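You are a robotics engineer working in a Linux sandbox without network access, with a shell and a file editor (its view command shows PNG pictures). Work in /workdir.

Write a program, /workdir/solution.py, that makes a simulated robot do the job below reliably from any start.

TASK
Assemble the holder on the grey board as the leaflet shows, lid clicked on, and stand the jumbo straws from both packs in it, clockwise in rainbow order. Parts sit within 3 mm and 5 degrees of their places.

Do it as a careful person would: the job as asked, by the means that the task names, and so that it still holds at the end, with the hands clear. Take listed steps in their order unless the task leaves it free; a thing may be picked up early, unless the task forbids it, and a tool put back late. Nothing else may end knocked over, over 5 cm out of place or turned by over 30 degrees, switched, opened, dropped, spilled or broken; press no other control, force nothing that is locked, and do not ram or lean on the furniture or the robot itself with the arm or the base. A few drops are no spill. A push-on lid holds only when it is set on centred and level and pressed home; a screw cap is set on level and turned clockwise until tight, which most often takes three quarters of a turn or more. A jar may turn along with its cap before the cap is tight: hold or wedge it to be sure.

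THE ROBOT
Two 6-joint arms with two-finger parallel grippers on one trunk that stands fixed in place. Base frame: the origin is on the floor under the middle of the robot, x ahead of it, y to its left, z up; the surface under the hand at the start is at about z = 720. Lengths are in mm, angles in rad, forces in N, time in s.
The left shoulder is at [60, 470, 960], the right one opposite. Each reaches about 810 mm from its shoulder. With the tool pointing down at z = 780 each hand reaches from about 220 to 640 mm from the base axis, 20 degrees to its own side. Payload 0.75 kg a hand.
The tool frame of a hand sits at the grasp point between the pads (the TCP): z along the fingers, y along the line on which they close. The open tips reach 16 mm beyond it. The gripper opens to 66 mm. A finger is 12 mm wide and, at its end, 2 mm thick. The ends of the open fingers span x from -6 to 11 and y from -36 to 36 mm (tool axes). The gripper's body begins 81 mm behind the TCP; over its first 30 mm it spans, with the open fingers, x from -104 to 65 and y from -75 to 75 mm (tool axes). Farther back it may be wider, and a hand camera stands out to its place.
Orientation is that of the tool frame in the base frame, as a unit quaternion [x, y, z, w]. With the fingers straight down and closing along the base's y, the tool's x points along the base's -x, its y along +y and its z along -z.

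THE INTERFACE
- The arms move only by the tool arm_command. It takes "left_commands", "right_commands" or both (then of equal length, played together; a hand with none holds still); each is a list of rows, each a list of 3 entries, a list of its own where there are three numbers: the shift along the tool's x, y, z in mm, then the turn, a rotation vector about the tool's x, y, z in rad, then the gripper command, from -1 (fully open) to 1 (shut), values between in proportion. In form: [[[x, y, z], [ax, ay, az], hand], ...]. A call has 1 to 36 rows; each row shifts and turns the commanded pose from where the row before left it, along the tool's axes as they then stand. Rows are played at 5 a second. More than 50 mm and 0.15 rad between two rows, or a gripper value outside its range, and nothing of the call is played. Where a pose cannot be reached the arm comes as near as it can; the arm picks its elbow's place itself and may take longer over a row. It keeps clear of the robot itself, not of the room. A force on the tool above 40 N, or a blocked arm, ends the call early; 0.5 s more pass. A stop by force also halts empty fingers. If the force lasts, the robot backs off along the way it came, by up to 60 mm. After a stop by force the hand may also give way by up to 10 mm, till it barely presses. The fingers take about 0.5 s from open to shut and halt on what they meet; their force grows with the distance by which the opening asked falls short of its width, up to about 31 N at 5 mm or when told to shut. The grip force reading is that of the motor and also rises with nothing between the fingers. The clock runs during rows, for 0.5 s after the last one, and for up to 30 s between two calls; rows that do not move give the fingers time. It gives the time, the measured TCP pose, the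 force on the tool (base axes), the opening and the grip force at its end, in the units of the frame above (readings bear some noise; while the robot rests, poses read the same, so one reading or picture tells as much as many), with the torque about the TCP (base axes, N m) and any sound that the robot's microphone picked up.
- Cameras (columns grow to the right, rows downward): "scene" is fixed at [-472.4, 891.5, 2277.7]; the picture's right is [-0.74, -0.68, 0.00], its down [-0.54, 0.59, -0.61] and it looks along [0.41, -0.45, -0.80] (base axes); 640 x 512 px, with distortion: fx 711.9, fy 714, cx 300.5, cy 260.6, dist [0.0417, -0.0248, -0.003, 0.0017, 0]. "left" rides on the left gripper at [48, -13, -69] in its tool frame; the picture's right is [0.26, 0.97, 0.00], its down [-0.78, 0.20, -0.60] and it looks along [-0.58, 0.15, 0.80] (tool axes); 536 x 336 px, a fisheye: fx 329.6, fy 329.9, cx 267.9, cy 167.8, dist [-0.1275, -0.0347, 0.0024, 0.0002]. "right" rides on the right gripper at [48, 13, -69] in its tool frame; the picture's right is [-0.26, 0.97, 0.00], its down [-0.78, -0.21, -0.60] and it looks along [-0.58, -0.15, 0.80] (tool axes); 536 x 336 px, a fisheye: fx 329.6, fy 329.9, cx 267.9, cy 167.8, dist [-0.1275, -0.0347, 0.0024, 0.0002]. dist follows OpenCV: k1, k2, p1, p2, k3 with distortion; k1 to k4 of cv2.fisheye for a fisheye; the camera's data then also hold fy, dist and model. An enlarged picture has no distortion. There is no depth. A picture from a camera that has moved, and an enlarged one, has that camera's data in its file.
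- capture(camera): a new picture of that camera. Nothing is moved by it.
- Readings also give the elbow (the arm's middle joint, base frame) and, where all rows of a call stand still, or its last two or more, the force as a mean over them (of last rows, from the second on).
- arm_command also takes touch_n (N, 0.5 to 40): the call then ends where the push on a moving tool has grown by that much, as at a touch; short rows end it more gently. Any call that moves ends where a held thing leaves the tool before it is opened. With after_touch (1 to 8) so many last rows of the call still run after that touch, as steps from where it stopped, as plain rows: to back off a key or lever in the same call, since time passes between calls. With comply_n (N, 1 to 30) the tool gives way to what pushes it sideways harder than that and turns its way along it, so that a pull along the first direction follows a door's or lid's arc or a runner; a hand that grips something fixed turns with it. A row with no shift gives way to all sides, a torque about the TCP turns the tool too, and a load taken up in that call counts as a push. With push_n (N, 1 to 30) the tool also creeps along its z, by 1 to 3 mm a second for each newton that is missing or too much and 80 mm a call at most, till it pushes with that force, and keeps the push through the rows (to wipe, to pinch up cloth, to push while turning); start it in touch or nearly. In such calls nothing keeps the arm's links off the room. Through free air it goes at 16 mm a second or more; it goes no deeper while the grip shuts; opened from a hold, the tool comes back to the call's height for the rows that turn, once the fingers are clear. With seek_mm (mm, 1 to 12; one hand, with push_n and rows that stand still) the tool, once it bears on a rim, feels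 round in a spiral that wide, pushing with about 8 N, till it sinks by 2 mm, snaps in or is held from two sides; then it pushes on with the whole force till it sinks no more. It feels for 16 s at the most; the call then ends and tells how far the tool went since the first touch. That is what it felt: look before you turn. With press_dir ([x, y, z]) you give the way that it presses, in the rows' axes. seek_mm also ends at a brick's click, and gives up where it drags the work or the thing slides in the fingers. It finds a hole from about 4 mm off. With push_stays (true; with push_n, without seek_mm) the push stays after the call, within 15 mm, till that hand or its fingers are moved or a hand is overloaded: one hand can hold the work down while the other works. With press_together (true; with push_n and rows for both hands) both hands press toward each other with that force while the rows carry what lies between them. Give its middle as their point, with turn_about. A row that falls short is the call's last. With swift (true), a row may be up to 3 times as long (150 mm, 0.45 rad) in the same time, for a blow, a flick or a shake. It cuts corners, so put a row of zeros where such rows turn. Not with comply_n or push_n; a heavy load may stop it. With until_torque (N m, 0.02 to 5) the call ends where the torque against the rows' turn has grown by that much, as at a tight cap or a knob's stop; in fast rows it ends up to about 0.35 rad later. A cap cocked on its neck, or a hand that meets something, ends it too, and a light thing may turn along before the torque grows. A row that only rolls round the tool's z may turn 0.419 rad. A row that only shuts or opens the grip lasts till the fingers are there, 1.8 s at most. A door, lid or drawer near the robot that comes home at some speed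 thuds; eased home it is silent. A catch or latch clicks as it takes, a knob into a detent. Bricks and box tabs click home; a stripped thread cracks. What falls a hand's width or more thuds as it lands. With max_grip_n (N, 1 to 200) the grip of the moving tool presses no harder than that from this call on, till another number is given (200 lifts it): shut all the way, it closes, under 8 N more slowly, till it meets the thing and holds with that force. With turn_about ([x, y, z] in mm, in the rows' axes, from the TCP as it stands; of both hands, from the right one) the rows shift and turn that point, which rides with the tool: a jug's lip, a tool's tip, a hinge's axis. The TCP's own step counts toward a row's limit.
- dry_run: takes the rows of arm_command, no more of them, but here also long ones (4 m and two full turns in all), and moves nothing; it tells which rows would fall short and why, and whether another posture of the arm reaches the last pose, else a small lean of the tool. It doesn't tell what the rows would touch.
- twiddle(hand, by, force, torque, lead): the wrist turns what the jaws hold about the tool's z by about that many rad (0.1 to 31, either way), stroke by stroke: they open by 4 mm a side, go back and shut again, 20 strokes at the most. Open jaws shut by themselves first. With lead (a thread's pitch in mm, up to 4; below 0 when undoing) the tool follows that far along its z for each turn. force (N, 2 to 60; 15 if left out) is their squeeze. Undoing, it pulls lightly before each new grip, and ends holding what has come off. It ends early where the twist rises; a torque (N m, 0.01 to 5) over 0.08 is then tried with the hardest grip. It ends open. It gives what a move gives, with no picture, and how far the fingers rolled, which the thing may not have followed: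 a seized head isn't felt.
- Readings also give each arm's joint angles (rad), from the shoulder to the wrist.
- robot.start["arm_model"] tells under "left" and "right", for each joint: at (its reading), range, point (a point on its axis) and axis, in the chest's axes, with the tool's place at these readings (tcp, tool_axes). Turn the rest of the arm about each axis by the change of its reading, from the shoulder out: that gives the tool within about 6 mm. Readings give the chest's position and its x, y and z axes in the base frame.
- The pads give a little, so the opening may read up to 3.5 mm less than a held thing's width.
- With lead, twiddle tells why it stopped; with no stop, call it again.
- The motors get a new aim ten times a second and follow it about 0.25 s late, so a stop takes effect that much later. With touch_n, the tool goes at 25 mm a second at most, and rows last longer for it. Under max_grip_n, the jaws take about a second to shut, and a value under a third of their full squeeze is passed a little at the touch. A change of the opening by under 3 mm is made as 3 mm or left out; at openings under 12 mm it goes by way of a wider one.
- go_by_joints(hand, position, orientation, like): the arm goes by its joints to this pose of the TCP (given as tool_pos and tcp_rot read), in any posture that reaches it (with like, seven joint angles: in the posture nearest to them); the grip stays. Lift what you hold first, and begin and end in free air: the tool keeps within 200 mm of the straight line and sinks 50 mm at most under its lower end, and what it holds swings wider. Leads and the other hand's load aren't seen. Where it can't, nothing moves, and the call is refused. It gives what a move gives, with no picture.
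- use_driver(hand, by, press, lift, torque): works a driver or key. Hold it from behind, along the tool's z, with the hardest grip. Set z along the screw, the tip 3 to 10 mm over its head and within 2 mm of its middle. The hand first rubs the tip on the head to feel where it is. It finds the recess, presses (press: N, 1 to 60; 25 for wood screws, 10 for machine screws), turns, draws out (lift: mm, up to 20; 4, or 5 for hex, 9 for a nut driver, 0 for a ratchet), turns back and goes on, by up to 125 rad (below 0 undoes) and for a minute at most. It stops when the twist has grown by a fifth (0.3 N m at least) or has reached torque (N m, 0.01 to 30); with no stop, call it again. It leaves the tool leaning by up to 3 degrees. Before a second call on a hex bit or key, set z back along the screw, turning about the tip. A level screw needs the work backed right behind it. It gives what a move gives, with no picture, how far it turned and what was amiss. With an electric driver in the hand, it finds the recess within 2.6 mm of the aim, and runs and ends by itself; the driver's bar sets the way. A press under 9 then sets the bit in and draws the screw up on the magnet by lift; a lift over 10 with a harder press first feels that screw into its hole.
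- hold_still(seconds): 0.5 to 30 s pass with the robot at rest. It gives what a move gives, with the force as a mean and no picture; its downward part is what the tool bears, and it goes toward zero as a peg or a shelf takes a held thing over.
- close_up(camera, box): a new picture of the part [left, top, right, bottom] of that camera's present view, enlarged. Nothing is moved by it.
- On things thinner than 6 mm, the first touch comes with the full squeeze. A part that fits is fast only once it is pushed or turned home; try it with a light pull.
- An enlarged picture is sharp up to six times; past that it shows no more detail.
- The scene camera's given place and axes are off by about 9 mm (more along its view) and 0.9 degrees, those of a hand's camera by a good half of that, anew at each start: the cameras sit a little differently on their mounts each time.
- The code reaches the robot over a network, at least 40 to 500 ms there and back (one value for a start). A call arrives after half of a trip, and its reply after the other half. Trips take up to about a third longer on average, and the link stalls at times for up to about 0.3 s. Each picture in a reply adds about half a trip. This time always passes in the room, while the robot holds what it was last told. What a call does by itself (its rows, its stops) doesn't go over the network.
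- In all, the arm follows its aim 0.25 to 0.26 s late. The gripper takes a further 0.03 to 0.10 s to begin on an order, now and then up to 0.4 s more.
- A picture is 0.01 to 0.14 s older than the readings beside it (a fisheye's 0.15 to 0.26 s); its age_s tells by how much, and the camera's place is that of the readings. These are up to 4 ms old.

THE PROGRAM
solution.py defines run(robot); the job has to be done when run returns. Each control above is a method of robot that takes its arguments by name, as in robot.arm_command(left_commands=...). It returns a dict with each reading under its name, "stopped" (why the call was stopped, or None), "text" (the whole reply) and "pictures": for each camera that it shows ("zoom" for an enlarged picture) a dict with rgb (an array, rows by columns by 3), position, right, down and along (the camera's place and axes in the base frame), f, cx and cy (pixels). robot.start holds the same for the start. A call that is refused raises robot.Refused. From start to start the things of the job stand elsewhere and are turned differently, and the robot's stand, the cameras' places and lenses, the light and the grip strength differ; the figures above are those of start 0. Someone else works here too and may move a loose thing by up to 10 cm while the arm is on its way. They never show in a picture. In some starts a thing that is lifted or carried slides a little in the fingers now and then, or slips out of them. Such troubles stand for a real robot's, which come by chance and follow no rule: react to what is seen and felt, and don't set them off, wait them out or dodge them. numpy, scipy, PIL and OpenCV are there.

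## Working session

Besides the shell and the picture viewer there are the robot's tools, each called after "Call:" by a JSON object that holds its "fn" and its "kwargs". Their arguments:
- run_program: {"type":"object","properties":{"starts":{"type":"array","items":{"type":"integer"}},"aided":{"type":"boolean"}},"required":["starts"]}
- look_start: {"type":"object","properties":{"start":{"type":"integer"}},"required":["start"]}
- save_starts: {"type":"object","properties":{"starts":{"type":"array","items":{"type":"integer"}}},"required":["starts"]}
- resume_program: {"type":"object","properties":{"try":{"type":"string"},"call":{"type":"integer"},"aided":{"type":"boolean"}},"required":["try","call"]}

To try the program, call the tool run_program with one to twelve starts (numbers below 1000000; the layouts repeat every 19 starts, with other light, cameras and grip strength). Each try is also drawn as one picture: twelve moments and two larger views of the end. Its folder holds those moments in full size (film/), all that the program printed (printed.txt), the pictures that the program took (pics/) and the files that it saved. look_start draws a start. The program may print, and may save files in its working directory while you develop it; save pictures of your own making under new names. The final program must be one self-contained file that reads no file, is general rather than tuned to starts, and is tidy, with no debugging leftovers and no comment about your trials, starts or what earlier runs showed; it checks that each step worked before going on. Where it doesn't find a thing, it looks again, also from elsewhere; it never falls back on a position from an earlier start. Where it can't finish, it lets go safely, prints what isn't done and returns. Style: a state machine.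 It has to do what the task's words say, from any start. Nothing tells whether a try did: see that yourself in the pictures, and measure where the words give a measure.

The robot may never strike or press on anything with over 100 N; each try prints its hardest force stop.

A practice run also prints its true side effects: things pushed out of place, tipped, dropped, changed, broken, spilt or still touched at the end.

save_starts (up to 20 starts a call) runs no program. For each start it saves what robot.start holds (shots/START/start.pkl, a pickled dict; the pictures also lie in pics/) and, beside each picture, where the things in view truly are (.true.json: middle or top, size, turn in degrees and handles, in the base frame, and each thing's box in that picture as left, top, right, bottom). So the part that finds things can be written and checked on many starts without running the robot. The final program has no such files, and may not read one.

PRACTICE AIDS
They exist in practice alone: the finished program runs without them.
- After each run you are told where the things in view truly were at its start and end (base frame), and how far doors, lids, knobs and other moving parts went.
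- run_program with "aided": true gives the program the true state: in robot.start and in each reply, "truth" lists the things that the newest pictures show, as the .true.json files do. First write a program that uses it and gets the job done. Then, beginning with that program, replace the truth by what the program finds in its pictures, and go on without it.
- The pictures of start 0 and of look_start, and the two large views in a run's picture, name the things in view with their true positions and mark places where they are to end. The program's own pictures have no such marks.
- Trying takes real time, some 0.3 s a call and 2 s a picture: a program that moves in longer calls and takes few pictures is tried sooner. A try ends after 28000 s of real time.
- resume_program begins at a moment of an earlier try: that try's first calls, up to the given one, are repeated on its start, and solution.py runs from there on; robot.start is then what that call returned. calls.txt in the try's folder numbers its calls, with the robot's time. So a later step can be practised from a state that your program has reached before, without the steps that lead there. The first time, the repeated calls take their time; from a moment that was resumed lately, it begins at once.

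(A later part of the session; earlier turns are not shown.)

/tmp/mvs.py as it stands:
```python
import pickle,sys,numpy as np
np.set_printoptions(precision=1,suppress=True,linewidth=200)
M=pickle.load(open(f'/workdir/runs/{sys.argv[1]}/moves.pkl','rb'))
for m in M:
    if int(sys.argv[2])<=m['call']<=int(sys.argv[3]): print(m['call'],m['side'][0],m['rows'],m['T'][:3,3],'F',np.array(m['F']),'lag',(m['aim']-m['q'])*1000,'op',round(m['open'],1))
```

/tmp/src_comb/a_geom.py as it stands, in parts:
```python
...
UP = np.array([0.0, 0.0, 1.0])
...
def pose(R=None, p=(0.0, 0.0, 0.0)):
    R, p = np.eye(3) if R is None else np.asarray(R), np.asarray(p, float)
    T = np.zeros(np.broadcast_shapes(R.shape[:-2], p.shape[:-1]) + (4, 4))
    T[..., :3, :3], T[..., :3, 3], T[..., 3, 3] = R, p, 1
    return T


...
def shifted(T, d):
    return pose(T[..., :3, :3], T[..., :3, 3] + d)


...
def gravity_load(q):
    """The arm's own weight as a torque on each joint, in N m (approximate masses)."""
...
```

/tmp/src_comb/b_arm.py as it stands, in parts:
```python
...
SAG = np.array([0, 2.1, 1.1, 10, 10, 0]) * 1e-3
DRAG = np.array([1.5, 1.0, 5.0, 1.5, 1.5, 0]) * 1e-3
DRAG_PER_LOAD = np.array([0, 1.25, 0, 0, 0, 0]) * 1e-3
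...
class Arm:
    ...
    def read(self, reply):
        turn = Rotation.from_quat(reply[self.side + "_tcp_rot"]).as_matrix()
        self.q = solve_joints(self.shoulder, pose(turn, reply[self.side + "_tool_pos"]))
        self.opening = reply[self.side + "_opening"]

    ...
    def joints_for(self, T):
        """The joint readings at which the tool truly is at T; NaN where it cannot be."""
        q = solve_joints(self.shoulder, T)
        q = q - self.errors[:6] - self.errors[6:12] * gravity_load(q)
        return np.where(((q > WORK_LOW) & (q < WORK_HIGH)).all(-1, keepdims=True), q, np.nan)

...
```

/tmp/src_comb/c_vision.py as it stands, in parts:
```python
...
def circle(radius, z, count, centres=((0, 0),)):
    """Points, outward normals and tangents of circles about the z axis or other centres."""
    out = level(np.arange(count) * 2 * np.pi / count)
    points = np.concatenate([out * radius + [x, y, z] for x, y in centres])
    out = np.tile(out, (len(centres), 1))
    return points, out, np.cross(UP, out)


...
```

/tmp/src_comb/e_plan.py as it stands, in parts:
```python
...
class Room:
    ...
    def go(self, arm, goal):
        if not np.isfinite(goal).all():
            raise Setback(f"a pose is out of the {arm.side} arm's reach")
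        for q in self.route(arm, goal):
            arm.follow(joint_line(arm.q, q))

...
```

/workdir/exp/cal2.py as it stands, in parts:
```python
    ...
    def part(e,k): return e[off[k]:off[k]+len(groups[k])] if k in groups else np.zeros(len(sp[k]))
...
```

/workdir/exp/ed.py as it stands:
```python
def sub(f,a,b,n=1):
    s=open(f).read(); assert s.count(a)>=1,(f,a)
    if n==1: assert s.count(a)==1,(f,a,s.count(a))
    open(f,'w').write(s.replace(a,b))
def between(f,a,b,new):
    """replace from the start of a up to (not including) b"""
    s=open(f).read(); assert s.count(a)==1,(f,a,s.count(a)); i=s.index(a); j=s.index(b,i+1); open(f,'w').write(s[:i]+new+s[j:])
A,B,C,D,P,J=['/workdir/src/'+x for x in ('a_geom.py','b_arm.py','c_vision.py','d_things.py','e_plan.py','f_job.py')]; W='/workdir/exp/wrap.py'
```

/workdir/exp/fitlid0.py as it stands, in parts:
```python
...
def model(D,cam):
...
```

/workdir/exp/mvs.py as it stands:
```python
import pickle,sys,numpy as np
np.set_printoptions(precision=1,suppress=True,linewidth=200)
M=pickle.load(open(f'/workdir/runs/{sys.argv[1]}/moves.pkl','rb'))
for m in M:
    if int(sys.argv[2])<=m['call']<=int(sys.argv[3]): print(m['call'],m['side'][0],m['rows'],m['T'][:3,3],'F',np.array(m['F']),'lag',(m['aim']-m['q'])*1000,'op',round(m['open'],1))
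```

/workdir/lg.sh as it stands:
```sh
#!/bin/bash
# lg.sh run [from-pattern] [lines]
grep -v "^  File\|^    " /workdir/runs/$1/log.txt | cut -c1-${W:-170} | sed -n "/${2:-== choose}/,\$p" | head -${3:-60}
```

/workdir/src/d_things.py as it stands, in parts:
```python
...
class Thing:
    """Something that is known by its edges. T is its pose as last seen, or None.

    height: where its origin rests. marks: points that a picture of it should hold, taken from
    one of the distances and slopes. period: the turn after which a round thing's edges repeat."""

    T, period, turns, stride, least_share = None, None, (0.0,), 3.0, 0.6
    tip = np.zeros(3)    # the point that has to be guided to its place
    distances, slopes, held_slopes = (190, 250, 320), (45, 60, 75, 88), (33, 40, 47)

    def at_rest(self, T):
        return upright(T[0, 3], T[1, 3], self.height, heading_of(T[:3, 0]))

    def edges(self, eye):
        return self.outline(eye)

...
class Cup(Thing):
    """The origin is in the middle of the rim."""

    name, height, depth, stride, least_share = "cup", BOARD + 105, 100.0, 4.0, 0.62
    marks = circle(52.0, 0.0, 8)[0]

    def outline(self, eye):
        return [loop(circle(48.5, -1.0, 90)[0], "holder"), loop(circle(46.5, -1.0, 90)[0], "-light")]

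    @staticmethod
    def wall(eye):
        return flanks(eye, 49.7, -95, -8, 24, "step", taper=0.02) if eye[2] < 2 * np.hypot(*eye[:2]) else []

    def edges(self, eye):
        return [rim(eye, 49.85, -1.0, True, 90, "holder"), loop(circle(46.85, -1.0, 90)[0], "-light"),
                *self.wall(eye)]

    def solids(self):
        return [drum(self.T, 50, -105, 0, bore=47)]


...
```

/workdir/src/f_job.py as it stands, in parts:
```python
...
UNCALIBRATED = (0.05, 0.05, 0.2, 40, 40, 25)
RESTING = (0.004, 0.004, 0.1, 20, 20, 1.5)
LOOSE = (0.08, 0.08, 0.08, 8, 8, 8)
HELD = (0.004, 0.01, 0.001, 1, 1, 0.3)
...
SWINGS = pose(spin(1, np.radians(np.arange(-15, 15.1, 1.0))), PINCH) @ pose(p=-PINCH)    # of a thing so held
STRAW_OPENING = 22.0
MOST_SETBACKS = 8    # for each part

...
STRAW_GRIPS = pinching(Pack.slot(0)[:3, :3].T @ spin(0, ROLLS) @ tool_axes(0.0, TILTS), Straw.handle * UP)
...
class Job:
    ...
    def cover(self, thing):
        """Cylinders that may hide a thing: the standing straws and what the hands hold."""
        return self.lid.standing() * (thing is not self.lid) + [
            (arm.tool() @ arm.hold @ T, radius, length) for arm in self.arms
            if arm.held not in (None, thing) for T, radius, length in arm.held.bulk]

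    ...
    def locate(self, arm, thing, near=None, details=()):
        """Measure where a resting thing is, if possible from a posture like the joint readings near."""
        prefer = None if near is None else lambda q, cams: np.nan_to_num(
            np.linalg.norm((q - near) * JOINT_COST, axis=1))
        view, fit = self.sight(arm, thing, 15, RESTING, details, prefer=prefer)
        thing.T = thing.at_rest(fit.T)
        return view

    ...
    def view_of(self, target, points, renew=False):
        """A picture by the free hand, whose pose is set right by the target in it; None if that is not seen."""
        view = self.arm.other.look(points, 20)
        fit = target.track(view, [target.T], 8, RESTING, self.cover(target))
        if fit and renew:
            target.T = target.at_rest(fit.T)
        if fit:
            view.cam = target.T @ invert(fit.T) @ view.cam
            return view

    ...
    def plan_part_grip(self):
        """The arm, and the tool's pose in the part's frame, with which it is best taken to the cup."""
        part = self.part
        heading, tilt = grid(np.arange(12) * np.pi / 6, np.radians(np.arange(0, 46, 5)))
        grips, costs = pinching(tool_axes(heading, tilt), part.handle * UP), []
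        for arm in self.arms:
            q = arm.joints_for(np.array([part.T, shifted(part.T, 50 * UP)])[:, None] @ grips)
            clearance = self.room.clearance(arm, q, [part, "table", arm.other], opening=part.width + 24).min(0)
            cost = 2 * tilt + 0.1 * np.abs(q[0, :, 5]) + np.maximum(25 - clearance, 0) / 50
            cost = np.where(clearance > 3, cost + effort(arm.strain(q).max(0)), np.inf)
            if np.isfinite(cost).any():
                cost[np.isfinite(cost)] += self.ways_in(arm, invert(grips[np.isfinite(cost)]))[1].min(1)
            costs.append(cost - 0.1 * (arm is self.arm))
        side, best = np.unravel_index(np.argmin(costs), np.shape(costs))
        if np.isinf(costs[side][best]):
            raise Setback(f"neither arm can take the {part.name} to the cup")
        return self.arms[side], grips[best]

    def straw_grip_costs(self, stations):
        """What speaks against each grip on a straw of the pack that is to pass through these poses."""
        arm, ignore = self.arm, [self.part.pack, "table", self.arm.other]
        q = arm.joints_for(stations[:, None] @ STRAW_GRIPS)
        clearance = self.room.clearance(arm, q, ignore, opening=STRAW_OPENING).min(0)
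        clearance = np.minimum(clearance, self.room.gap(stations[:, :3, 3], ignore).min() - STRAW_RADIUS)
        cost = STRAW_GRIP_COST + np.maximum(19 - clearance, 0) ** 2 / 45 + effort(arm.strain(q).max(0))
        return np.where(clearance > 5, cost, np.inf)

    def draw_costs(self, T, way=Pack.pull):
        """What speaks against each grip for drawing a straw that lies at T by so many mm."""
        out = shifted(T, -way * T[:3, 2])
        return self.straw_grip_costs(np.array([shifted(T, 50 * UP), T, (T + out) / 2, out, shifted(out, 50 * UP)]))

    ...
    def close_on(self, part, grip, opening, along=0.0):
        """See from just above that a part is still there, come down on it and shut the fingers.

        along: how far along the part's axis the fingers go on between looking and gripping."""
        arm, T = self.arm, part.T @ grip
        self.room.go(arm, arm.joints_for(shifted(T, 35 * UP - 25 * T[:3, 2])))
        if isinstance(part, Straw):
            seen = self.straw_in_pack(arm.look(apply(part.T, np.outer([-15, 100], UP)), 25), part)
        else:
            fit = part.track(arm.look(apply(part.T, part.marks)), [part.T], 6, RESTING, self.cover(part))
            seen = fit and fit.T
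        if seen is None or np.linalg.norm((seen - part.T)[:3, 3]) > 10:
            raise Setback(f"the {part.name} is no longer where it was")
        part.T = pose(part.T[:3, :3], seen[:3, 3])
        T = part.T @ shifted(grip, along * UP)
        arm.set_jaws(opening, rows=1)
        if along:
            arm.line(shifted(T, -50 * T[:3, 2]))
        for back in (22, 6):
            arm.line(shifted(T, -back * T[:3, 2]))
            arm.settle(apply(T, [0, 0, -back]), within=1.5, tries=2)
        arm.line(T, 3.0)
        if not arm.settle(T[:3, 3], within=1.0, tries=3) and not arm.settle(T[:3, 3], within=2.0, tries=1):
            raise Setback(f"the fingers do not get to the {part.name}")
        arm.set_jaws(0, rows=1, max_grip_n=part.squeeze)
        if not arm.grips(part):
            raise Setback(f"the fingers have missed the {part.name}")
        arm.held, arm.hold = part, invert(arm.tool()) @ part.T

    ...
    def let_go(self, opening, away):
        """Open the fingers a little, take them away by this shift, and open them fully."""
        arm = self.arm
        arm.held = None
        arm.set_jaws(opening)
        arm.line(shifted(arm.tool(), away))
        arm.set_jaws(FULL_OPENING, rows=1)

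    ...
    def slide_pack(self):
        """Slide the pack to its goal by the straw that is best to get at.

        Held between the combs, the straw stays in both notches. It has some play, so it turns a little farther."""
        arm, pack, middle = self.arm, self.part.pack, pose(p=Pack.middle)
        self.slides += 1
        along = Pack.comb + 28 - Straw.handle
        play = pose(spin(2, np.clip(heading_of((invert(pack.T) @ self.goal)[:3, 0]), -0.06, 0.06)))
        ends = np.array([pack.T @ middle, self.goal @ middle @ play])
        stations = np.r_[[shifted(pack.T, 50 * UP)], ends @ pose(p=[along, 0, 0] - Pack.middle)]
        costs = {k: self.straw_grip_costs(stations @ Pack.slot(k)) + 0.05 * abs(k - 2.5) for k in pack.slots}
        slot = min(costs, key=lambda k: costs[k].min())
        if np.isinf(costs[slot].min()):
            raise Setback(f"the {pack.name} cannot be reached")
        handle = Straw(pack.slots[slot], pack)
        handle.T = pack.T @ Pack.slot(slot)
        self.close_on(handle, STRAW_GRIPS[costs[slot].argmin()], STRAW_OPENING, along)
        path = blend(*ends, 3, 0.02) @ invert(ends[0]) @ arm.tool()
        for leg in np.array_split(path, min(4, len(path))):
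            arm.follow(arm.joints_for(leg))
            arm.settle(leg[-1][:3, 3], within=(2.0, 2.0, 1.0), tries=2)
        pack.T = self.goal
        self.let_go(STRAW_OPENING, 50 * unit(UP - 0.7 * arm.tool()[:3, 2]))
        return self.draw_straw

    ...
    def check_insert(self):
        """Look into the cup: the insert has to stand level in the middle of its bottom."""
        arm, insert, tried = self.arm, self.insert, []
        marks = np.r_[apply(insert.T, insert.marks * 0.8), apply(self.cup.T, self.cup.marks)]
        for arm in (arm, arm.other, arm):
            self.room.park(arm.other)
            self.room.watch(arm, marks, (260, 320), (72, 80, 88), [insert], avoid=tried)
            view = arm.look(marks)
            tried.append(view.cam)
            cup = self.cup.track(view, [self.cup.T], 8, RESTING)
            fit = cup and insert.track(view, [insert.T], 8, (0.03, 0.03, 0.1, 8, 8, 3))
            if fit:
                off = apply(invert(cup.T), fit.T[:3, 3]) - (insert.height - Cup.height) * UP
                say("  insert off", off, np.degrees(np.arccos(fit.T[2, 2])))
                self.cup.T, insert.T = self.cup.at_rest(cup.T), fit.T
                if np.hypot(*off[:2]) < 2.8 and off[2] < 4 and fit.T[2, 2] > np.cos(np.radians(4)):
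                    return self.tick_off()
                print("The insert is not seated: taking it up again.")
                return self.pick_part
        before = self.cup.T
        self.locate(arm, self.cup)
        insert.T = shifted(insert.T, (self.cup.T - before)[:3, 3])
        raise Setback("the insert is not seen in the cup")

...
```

View /tmp/m2.png

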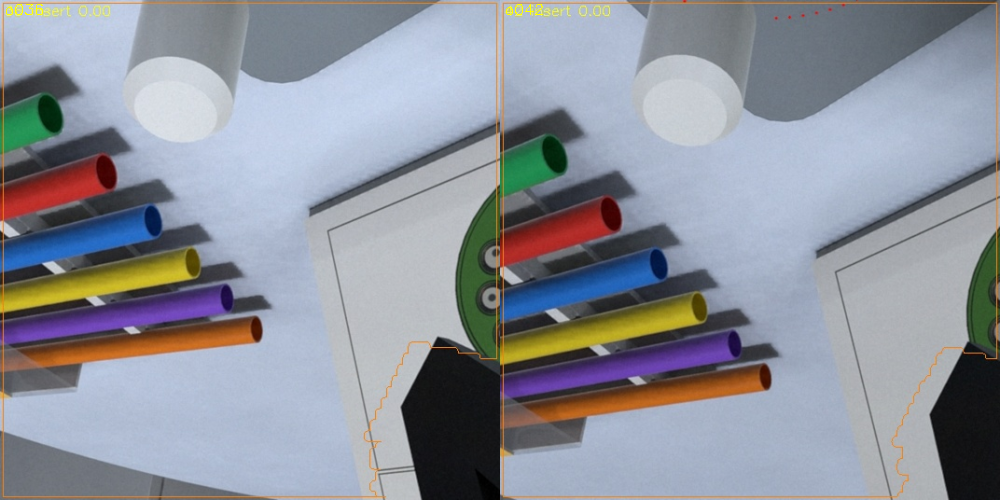

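```bash
cd /workdir; cat > /tmp/e.py <<'E'
exec(open('/workdir/exp/ed.py').read())
sub(J,"STRAW_OPENING = 22.0\n","STAND_OFF = pose(p=[20, 0, -60])    # from a grip to where the hand's camera shows what is to be gripped\nSTRAW_OPENING = 22.0\n")
sub(J,'''        arm, T = self.arm, part.T @ grip
        self.room.go(arm, arm.joints_for(shifted(T, 35 * UP - 25 * T[:3, 2])))
''','''        arm = self.arm
        self.room.go(arm, arm.joints_for(part.T @ grip @ STAND_OFF))
''')
sub(J,"q = arm.joints_for(np.array([part.T, shifted(part.T, 50 * UP)])[:, None] @ grips)","q = arm.joints_for(np.array([part.T @ grips, part.T @ grips @ STAND_OFF, shifted(part.T, 50 * UP) @ grips]))")
sub(J,'''        """What speaks against each grip on a straw of the pack that is to pass through these poses."""
''','''        """What speaks against each grip on a straw that is looked at in the first pose and held in the others."""
''')
sub(J,"q = arm.joints_for(stations[:, None] @ STRAW_GRIPS)\n","q = arm.joints_for(np.r_[[stations[0] @ STRAW_GRIPS @ STAND_OFF], stations[1:, None] @ STRAW_GRIPS])\n")
sub(J,"np.array([shifted(T, 50 * UP), T, (T + out) / 2,","np.array([T, T, (T + out) / 2,")
sub(J,"np.r_[[shifted(pack.T, 50 * UP)], ends @","np.r_[[pack.T], ends @")
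E
python /tmp/e.py; W=150 ./lg.sh 019_start9 "== align insert" 20;  W=150 ./lg.sh 019_start11 "== align lid" 20
```

```text
[126] == align insert t=291
[129]   v37 left track cup: ok share 0.85 n 120 at [323.1   0.4 831.3] off [ 0.2  0.2 -0.8 -0.6  0.4  0.3] 0.1s
[129]   v37 left track insert: ok share 0.85 n 300 at [301.9 -39.  873.1] off [-0.  -0.1 -0.6 -0.9  0.7 -0.1] 0.2s
[133]   v38 left track cup: ok share 0.74 n 134 at [323.8   0.1 831.4] off [0.  0.3 3.3 0.3 0.7 0.4] 0.0s
[133]   v38 left track insert: ok share 0.89 n 314 at [299.7 -37.3 872.9] off [ 0.  -0.2 -4.  -2.1 -1.7 -0.1] 0.2s
[133]   fit/fuse v[37, 38] share 0.53 n 378 off [ 0.   0.6  1.2  1.1  0.4 -0.6] doubt 0.06
[137]   v39 left track cup: ok share 0.78 n 108 at [322.3   0.3 831.2] off [ 0.1  0.3  0.6  0.  -0.9  0.2] 0.0s
[137]   v39 left track insert: ok share 0.87 n 308 at [301.4 -38.2 872.3] off [ 0.1 -0.1 -1.3 -1.3  0.2  0. ] 0.2s
[137]   fit/fuse v[37, 38, 39] share 0.61 n 645 off [ 0.3  0.5  1.   1.6  1.  -1.2] doubt 0.06
[141]   v40 left track cup: ok share 0.75 n 135 at [323.7   0.2 830.9] off [ 0.1  0.3  3.1  0.3  0.6 -0.1] 0.0s
[141]   v40 left track insert: ok share 0.89 n 314 at [299.7 -37.4 871.9] off [ 0.  -0.  -3.9 -2.3 -1.4 -0.1] 0.2s
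[141]   fit/fuse v[37, 38, 39, 40] share 0.58 n 824 off [ 0.1  0.4 -1.7 -0.3 -0.4 -0.3] doubt 0.03
[145]   v41 left track cup: ok share 0.72 n 115 at [322.8   0.6 831.4] off [ 0.1  0.3  1.2 -0.3 -0.3  0.4] 0.0s
[145]   v41 left track insert: ok share 0.87 n 309 at [301.  -38.5 871.4] off [-0.1 -0.  -2.1 -1.3 -0.  -0.2] 0.2s
[145]   fit/fuse v[37, 38, 39, 40, 41] share 0.59 n 1039 off [ 0.1  0.2 -1.5 -0.3 -0.3 -0.2] doubt 0.03
[145]   SETBACK the insert is not seen clearly in the fingers
[145] == recover insert t=364
[146] == choose insert t=366
[146] == carry insert t=366
[147] == align insert t=368
[207] == align lid t=478
[210]   v53 right track cup: ok share 0.83 n 110 at [299.7 -12.  831.7] off [ 0.1 -0.  -0.3 -0.5 -0.3  0.7] 0.1s
[210]   v53 right track lid: ok share 0.75 n 144 at [278.8  29.8 887.3] off [ 0.2  0.4 -0.  -0.9  0.1 -0.5] 0.4s
[214]   v54 right track cup: ok share 0.67 n 91 at [299.6 -12.5 831.8] off [-0.1 -0.1 -3.8  0.4 -0.   0.8] 0.1s
[214]   v54 right track lid: ok share 0.82 n 167 at [275.3  27.2 887.3] off [ 0.1  0.3  4.   1.2 -3.2 -0.5] 0.3s
[214]   fit/fuse v[53, 54] share 0.48 n 191 off [ 0.4 -0.6  1.6 -0.1 -0.  -0.3] doubt 0.10
[218]   v55 right track cup: ok share 0.80 n 105 at [299.7 -12.5 831.4] off [-0.1 -0.   0.5  0.5  0.1  0.4] 0.0s
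[218]   v55 right track lid: ok share 0.77 n 157 at [279.3  28.9 886.5] off [ 0.2  0.5 -0.2 -1.2  1.  -0.8] 0.1s
[218]   fit/fuse v[53, 54, 55] share 0.50 n 300 off [-0.3 -0.5 -0.1  0.4 -0.   0.3] doubt 0.06
[222]   v56 right track cup: ok share 0.82 n 120 at [299.5 -12.2 831.9] off [-0.  -0.   2.4  0.2 -0.1  0.9] 0.0s
[222]   v56 right track lid: ok share 0.74 n 142 at [279.3  29.6 886.2] off [-0.   0.4 -2.2 -1.9  1.2 -0.6] 0.1s
[222]   fit/fuse v[53, 54, 55, 56] share 0.48 n 383 off [ 0.1  0.1 -0.9 -0.2  0.2 -0.3] doubt 0.06
[226]   v57 right track cup: ok share 0.81 n 106 at [300.4 -11.9 830.7] off [-0.  -0.1 -0.1 -0.1  0.8 -0.3] 0.0s
[226]   v57 right track lid: ok share 0.79 n 162 at [278.   28.1 886.5] off [ 0.2  0.5  0.3 -0.4 -0.1 -0. ] 0.1s
[226]   fit/fuse v[53, 54, 55, 56, 57] share 0.54 n 540 off [ 0.2  0.1 -0.7 -0.3  0.2 -0.3] doubt 0.05
[226]   SETBACK the lid is not seen clearly in the fingers
[226] == recover lid t=549
[227] == choose lid t=551
[227] == carry lid t=551
[228] == align lid t=552
```

```bash
cd /workdir; cat > /tmp/e.py <<'E'
exec(open('/workdir/exp/ed.py').read())
sub(J,"RESTING = (0.004, 0.004, 0.1, 20, 20, 1.5)\n","")
sub(D,"    tip = np.zeros(3)    # the point","    resting = (0.004, 0.004, 0.1, 20, 20, 1.5)    # how far it may be turned and shifted while it stands\n    tip = np.zeros(3)    # the point")
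sub(D,"    marks = circle(52.0, 0.0, 8)[0]\n","    resting = (0.004, 0.004, 0.001, 20, 20, 1.5)    # no picture tells its turn\n    marks = circle(52.0, 0.0, 8)[0]\n")
sub(J,"15, RESTING, details","15, thing.resting, details")
sub(J,"8, RESTING, self.cover(target)","8, target.resting, self.cover(target)")
sub(J,"6, RESTING, self.cover(part)","6, part.resting, self.cover(part)")
sub(J,"[self.cup.T], 8, RESTING)","[self.cup.T], 8, Cup.resting)")
E
python /tmp/e.py; grep -n RESTING src/*.py; for r in 019_start*; do :; done; for d in runs/019_start*; do grep -B9 "does not go into its hole" $d/log.txt | grep -v "track lid\|==\|SETB\|^--" | sed 's/  */ /g' | tail -n 100 | awk -v d=${d:9} '/hold/{printf "\n%s ", d} /fit.stand|settle/{sub(/^\[[0-9]+\] /,""); sub(/fit.stand_straw v/,""); printf "%s | ", $0}' | cut -c1-330; done
```

```text
start10 settle True in 0: [ 0.9 -1. 1.6] -> [ 0.9 -1. 1.6] | settle True in 2: [-1.7 1.3 -1.1] -> [0.6 0.5 0.3] | [61] share 0.92 n 114 off [ 0.1 0. -0. -0.4 0.1 0. ] | settle True in 4: [ 0.5 1. -1.8] -> [-0.6 0.4 -0.2] | settle False in 0: [ -2.2 7. -11.6] -> [ -2.2 7. -11.6] | 
start10 settle False in 0: [-0. 0.6 2. ] -> [-0. 0.6 2. ] | settle True in 1: [-0.3 1.4 -1.6] -> [0.8 0.4 0.5] | [81] share 0.84 n 104 off [ 0.1 -0.2 -0. 0.3 0.2 -0. ] | settle True in 4: [ 0.9 0.1 -1.5] -> [ 0.6 0.5 -0.3] | settle False in 0: [ -2.7 6. -11.3] -> [ -2.7 6. -11.3] | 
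start10 settle True in 0: [-1.1 -0.8 1.2] -> [-1.1 -0.8 1.2] | settle True in 2: [ 1.3 0.2 -0.7] -> [-0.4 0.3 0.5] | [139] share 0.93 n 113 off [-0.1 -0.1 -0. 0.3 0.1 -0. ] | settle True in 1: [-0.7 -0.1 -1.5] -> [-0.2 -0. -1.7] | settle False in 0: [ -0.6 -5.9 -12.1] -> [ -0.6 -5.9 -12.1] | 

start17 settle True in 0: [-1.3 -1. 0.6] -> [-1.3 -1. 0.6] | settle True in 1: [-0.5 1. 0.7] -> [-0.2 0.4 0.8] | [73] share 0.96 n 120 off [ 0.1 -0.1 -0. -0.2 0. 0. ] | settle True in 0: [ 0.4 -0.5 -0.6] -> [ 0.4 -0.5 -0.6] | settle False in 0: [ -3.8 -0.1 -11.6] -> [ -3.8 -0.1 -11.6] | 

start4 settle True in 0: [-1.2 1. -0.4] -> [-1.2 1. -0.4] | settle True in 0: [-0. 0.5 -1.2] -> [-0. 0.5 -1.2] | [67] share 0.98 n 121 off [-0. 0. -0. 0. -0. 0.] | settle True in 4: [ 1.9 -0.2 -2.2] -> [-0.5 0.5 -1.1] | settle False in 0: [ -2.7 -4.2 -11.5] -> [ -2.7 -4.2 -11.5] | 

start5 settle True in 0: [ 1.2 -0.7 0.6] -> [ 1.2 -0.7 0.6] | settle False in 3: [ 1.2 0.6 -0.6] -> [-1.5 -2.1 0.9] | [98] share 1.00 n 57 off [ 0. 0.1 -0. -0.9 0.7 -0. ] | settle True in 1: [-2.1 -2.2 -1.3] -> [-0.2 -0.2 -1.4] | settle False in 0: [ -5.1 4.6 -12.8] -> [ -5.1 4.6 -12.8] | 
start5 settle True in 0: [-0.8 -0.6 1.8] -> [-0.8 -0.6 1.8] | settle True in 3: [ 1.8 -0.2 0.3] -> [-0.1 0.3 0.8] | [101] share 0.92 n 60 off [-0.1 -0.2 0. 0.5 -0.5 0. ] | settle True in 1: [-0.3 0.8 -1.4] -> [ 0.5 -0.3 -1. ] | settle False in 0: [ -4.7 3.1 -12.1] -> [ -4.7 3.1 -12.1] | 

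start6 settle False in 0: [-1.3 -0.6 3. ] -> [-1.3 -0.6 3. ] | settle True in 2: [ 0.1 2.1 -0.6] -> [ 0.1 -0.9 -0.2] | [110] share 0.91 n 80 off [-0. 0. -0. -0. -0. -0.] | settle True in 5: [-0. -1.3 -2.9] -> [ 0.6 -0.4 1.1] | settle False in 0: [ -2.2 6.6 -11.9] -> [ -2.2 6.6 -11.9] | 

start8 settle False in 0: [-1.4 -2.4 -4.9] -> [-1.4 -2.4 -4.9] | settle False in 3: [-1.3 1.6 0.5] -> [-0.1 -2.5 -0.8] | [62] share 0.78 n 96 off [-0. -0. -0. -0.6 0. 0. ] | settle False in 5: [-0.2 -3. -2.9] -> [-0.9 1. 0.6] | settle False in 0: [ -1.7 -5.3 -11.7] -> [ -1.7 -5.3 -11.7] | 
```

```bash
cd /workdir; W=140 ./lg.sh 019_start4 "== draw_straw red straw of the left" 12; python exp/mvs.py 019_start4 226 236; echo; grep -B9 -A8 "SETBACK the lid is no longer" runs/019_start17/log.txt | cut -c1-130 | grep -v "^--" | head -40
```

```text
[219] == draw_straw red straw of the left pack t=474
[223]   v52 left left pack: ok share 0.94 n 415 at [554.4 184.5 736.8] off [-0.1  0.3 -0.1  1.9 -0.  -0.2]
[223]   fit/straw_in_pack v[52] share 0.92 n 72 off [ 0.2 -0.   0.  -0.   0.   0.9]
[227]   fit/straw_in_pack v[53] share 0.88 n 69 off [ 0.  -0.  -0.  -0.1 -0.2 -1.2]
[230]   settle True in 1: [ 0.7 -1.6 -1.2] -> [-0.2  1.   0.9]
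[231]   settle True in 0: [1.3 0.3 1.5] -> [1.3 0.3 1.5]
[235]   settle False in 3: [-0.   0.7 -1.5] -> [ 1.2 -1.8  2. ]
[236]   settle False in 1: [ 1.2 -1.8  2. ] -> [-1.3  2.  -2.2]
[236]   SETBACK the fingers do not get to the red straw of the left pack
[236] == recover red straw of the left pack t=502
[240] == choose red straw of the left pack t=505
[240] == draw_straw red straw of the left pack t=505
228 l 1 [530.7 202.1 801.6] F [ 1.6 -0.8 -2.3] lag [  2.9 -33.8  -4.7  -2.   -6.5   5. ] op 22.4
229 l 4 [532.7 199.7 766.3] F [-6.3  3.5  2.2] lag [ -1.9  -6.3 -11.    3.5 -14.8  -0.9] op 22.4
230 l 1 [533.6 197.  764.2] F [-5.2  4.3  1.5] lag [ -1.  -10.7  -6.1   1.1 -12.4   1.9] op 22.4
231 l 2 [536.  197.7 748.1] F [-5.4  3.8  3.3] lag [  2.6 -13.7  -4.2   6.5 -17.    0. ] op 22.4
232 l 2 [538.8 197.2 745.2] F [-5.2  3.   2.7] lag [  5.   -8.3 -11.   -0.8  -8.6   7.7] op 22.4
233 l 1 [540.7 196.  745.6] F [ 0.5 -0.4  1.4] lag [ 5.3 -7.3 -1.7  1.2 -3.9  8. ] op 22.4
234 l 1 [537.  200.  741.2] F [ 6.4 -3.7 -3.2] lag [  3.2 -35.5  -1.6   2.9  -4.9   3.3] op 22.4
235 l 1 [537.5 199.7 741.7] F [-1.8  1.1 -1.5] lag [  0.2 -21.3 -22.7  -0.5   8.1   4.1] op 22.4
236 l 1 [540.  195.9 745.9] F [-5.2  4.1  0.9] lag [  1.4 -12.2 -14.6  -3.7   3.9   8.6] op 22.4

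[277]   settle True in 0: [-1.6  1.2 -0.4] -> [-1.6  1.2 -0.4]
[278]   settle True in 0: [0.7 1.2 0.8] -> [0.7 1.2 0.8]
[279]   settle True in 0: [0.3 0.8 1.6] -> [0.3 0.8 1.6]
[282]   settle True in 2: [-2.9  7.   1.6] -> [-0.2  0.5 -0.8]
[283] == carry red straw of the right pack t=558
[285] == align red straw of the right pack t=567
[288]   v59 left track lid: BAD share 0.12 n 34 at [470.3  21.3 847.2] off [-0.   0.   1.2 -3.1  6.2  0.7] 0.1s
[291]   v60 left track lid: BAD share 0.11 n 24 at [467.8  17.4 839.2] off [ 0.  -0.  -0.7  0.6  3.4 -7.3] 0.1s
[294]   v61 left lid: ok share 0.85 n 204 at [464.2  37.5 846.5] off [ -0.   -0.3   1.2 -19.6   0.8   0. ]
[294]   SETBACK the lid is no longer where it was
[294] == recover red straw of the right pack t=589
[295] == choose red straw of the right pack t=590
[295] == carry red straw of the right pack t=590
[296] == align red straw of the right pack t=591
[300]   v62 left track lid: ok share 0.96 n 284 at [464.3  38.7 847.3] off [-0.1 -0.1 -0.1 -1.2  0.2  0.8] 0.0s
[300]   v62 left track red straw of t: ok share 0.98 n 123 at [ 506.3   19.4 1082.9] off [ 1.6  0.5  0.  -1.6  1.1  6.3] 0.1s
[304]   v63 left track lid: ok share 0.98 n 221 at [463.9  37.3 846.2] off [-0.  -0.5  0.2  1.4 -0.5 -0.3] 0.0s
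[304]   v63 left track red straw of t: ok share 1.00 n 124 at [ 507.3   21.3 1083.4] off [-0.7  1.9  0.  -3.3  0.4  5.4] 0.1s
[598]   settle True in 0: [-0.5 -0.9 -0.7] -> [-0.5 -0.9 -0.7]
[599] == carry green straw of the left pack t=1189
[601] == align green straw of the left pack t=1195
[604]   v106 right track lid: BAD share 0.25 n 41 at [467.5  32.9 842.5] off [ 0.  -0.   3.6  5.5  2.5 -4. ] 0.2s
[607]   v107 right track lid: BAD share 0.06 n 9 at [466.7  32.4 845. ] off [-0.  -0.  -0.3  5.9  1.7 -1.5] 0.1s
[610]   v108 right lid: no sweep hit
[610]   v108 right track lid: BAD share 0.06 n 11 at [463.4  31.9 845. ] off [-0.1 -0.   3.5  6.2 -1.6 -1.5] 0.1s
[614]   v109 right lid: ok share 0.99 n 147 at [464.1   9.5 846.1] off [ 0.  -0.  -0.4 28.6 -2.4 -0.4]
[617]   v110 right lid: ok share 0.80 n 128 at [463.4   9.3 845.9] off [ 0.1  0.3  0.3  0.2 -0.7 -0.6]
[617]   SETBACK the lid is no longer where it was
[617] == recover green straw of the left pack t=1225
[618] == choose green straw of the left pack t=1225
[618] == carry green straw of the left pack t=1225
[619] == align green straw of the left pack t=1227
[622]   v111 right track lid: ok share 0.92 n 145 at [464.1  10.1 846. ] off [-0.  -0.1  0.1 -0.7  0.7 -0.5] 0.1s
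[622]   v111 right track green straw of: ok share 1.00 n 118 at [ 415.8    8.3 1085.5] off [-0.2  1.1  0.   1.   0.2  6.3] 0.1s
[625]   v112 right track lid: ok share 0.84 n 147 at [464.1   8.6 846.4] off [-0.  -0.  -0.5  1.5 -0.1 -0.1] 0.1s
[625]   v112 right track green straw of: ok share 0.99 n 119 at [ 427.2    7.7 1095. ] off [ 4.7 -0.8  0.   2.2 10.2 -5.6] 0.1s
```

```bash
cd /workdir; cat > exp/fr.py <<'E'
import pickle,sys,glob,numpy as np
for f in sorted(glob.glob('/workdir/src/[a-b]_*.py')): exec(open(f).read())
np.set_printoptions(precision=2,suppress=True,linewidth=200)
for d in sorted(glob.glob(f'/workdir/runs/{sys.argv[1]}_start*')):
    M=pickle.load(open(d+'/moves.pkl','rb'))
    for side in ('left','right'):
        m=[x for x in M if x['side']==side]
        if len(m)<150: continue
        q=np.array([x['q'] for x in m]); q0=np.array([x['q0'] for x in m]); aim=np.array([x['aim'] for x in m]); lean=np.array([x['lean'] for x in m]); rows=np.array([x['rows'] for x in m])
        load=gravity_load(q); y=aim-q+SAG*load; model=DRAG+DRAG_PER_LOAD*np.abs(load)
        out=[];res=[];big=[]
        for j in range(6):
            k=(np.abs(q-q0)[:,j]>0.0015)&(np.abs(lean[:,j])>.99)&(np.sign(q-q0)[:,j]==lean[:,j])
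            s=k&(rows<=3)
            for kk,o in ((s,out),(k&(rows>6),big)):
                A=np.c_[lean[kk,j],np.ones(kk.sum()),load[kk,j]-load[kk,j].mean()]
                c=np.linalg.lstsq(A,y[kk,j],rcond=None)[0]; o.append(c[0]*1e3)
                if o is out: res.append(np.std(y[kk,j]-A@c)*1e3)
        print(d[-7:],side[0],'small',np.array(out).round(1),'res',np.array(res).round(1),'big',np.array(big).round(1),'model',(model.mean(0)*1e3).round(1))
E
python exp/fr.py 019
```

```text
start10 l small [ 2.2 11.6  6.7  1.6  3.6  2.2] res [2.3 3.3 4.  4.  5.1 5.6] big [ 2.9 11.5  8.1  3.8  3.3  4.3] model [1.5 8.9 5.  1.5 1.5 0. ]
start10 r small [ 1.9 13.3  5.6  1.9  0.7  0.4] res [1.8 3.  4.2 3.6 3.9 5.4] big [ 1.7 12.   8.1  3.8  3.   2.7] model [ 1.5 11.9  5.   1.5  1.5  0. ]
start11 l small [ 2.9 11.8  6.9  1.1  1.7 -0.4] res [1.8 6.7 3.8 4.5 4.3 7.4] big [ 2.3 11.   8.   4.1  3.4  3.9] model [ 1.5 10.4  5.   1.5  1.5  0. ]
start11 r small [ 3.3 12.1  5.7  1.9  3.   1.8] res [3.1 2.6 2.9 3.5 4.3 4.2] big [ 2.7 11.8  8.8  4.7  3.4  4.7] model [1.5 9.7 5.  1.5 1.5 0. ]
start12 l small [ 2.6 14.1  7.6  1.3  2.3  0.6] res [2.  2.9 6.2 3.6 4.4 5.3] big [ 2.2 12.6  8.8  3.7  2.7  4.2] model [ 1.5 12.6  5.   1.5  1.5  0. ]
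start12 r small [ 2.4 12.8  6.4  1.3  3.5  2.2] res [2.6 3.3 4.4 4.6 4.1 5.1] big [ 2.  12.4  7.5  4.8  3.4  3.7] model [ 1.5 10.8  5.   1.5  1.5  0. ]
start16 l small [ 2.2 12.6  6.   3.4  2.4  5. ] res [1.6 3.4 5.4 2.7 4.  5.4] big [ 1.8 11.4  7.2  3.7  3.   3.7] model [1.5 9.9 5.  1.5 1.5 0. ]
start16 r small [ 4.  12.1  5.5  2.1  1.2 -0.6] res [2.3 3.8 5.4 3.6 3.9 4.4] big [ 2.6 11.1  6.2  3.6  3.5  3.4] model [ 1.5 10.   5.   1.5  1.5  0. ]
start17 l small [ 2.8 14.9  7.   3.4  2.5  2.3] res [3.5 4.2 6.4 4.3 6.  5.1] big [ 1.1 12.3  8.1  4.3  3.3  4. ] model [ 1.5 11.8  5.   1.5  1.5  0. ]
start17 r small [ 3.  15.8  7.1  1.6  2.3  1.4] res [2.  4.2 5.4 3.7 4.5 6.2] big [ 3.3 13.6  6.8  3.2  3.1  4.1] model [ 1.5 12.5  5.   1.5  1.5  0. ]
_start2 l small [ 2.4 15.3  6.8  1.8  3.1  1.5] res [1.8 4.8 5.6 3.8 5.2 6.5] big [ 2.4 12.4  7.5  4.4  4.1  5.1] model [ 1.5 12.1  5.   1.5  1.5  0. ]
_start2 r small [ 1.8 14.6  6.6  0.2  1.2 -0.7] res [1.3 3.7 5.5 4.3 4.2 7.2] big [ 1.9 13.2  7.5  2.9  3.4  3.6] model [ 1.5 13.   5.   1.5  1.5  0. ]
_start4 l small [ 3.2 15.4  6.4  0.6  2.7  2.1] res [ 2.4  9.5 11.4  5.9  7.8 11.1] big [ 1.8 14.8  6.9  4.5  3.3  4.8] model [ 1.5 13.4  5.   1.5  1.5  0. ]
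_start4 r small [ 2.2 15.7  6.5  0.8  3.9  4. ] res [2.4 3.2 5.3 4.9 6.2 8.2] big [ 1.5 14.1  7.2  5.3  3.1  5.6] model [ 1.5 12.4  5.   1.5  1.5  0. ]
_start5 l small [ 3.  14.1  7.7  2.6  1.6  1.6] res [2.3 5.  6.2 3.9 4.1 5.3] big [ 2.5 11.2  6.8  4.2  2.9  4.4] model [ 1.5 11.1  5.   1.5  1.5  0. ]
_start5 r small [ 2.8 14.8  7.2  1.7  2.   2.4] res [2.2 4.7 6.7 3.7 3.9 6.3] big [ 1.7 12.9  7.4  4.3  2.9  3.2] model [ 1.5 12.2  5.   1.5  1.5  0. ]
_start6 l small [ 2.4 12.2  5.6  1.6  2.3 -0.1] res [2.2 5.9 4.8 3.7 4.1 4.1] big [ 3.5 10.2  6.7  3.3  4.3  3.1] model [ 1.5 10.1  5.   1.5  1.5  0. ]
_start6 r small [ 2.8 12.1  4.9  1.4  2.5 -2.8] res [1.9 3.3 5.3 4.1 4.  5.6] big [ 2.5 11.2  7.1  3.8  2.3  2.2] model [ 1.5 10.9  5.   1.5  1.5  0. ]
_start8 l small [ 2.6 12.4  6.4  5.2  5.5  8.5] res [ 3.   5.   6.5  7.7  5.4 12.5] big [ 4.  12.8  5.8  3.3  3.8  2.9] model [1.5 9.9 5.  1.5 1.5 0. ]
_start8 r small [ 1.9 13.3  6.2  2.6  2.5  1.3] res [1.7 4.2 6.  3.2 4.7 4.5] big [ 1.3 12.9  9.3  4.1  3.6  3.9] model [ 1.5 11.5  5.   1.5  1.5  0. ]
_start9 l small [ 2.2 12.9  6.3  0.7  2.9  0. ] res [2.8 2.9 5.1 3.  4.7 4.8] big [ 2.  11.1  6.9  4.4  2.7  6.1] model [ 1.5 10.4  5.   1.5  1.5  0. ]
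_start9 r small [ 2.5 10.8  5.7  0.7  1.8  1.1] res [2.2 2.7 3.6 3.2 4.1 4.3] big [ 2.6 10.6  5.5  3.7  3.7  3.8] model [1.5 9.7 5.  1.5 1.5 0. ]
```

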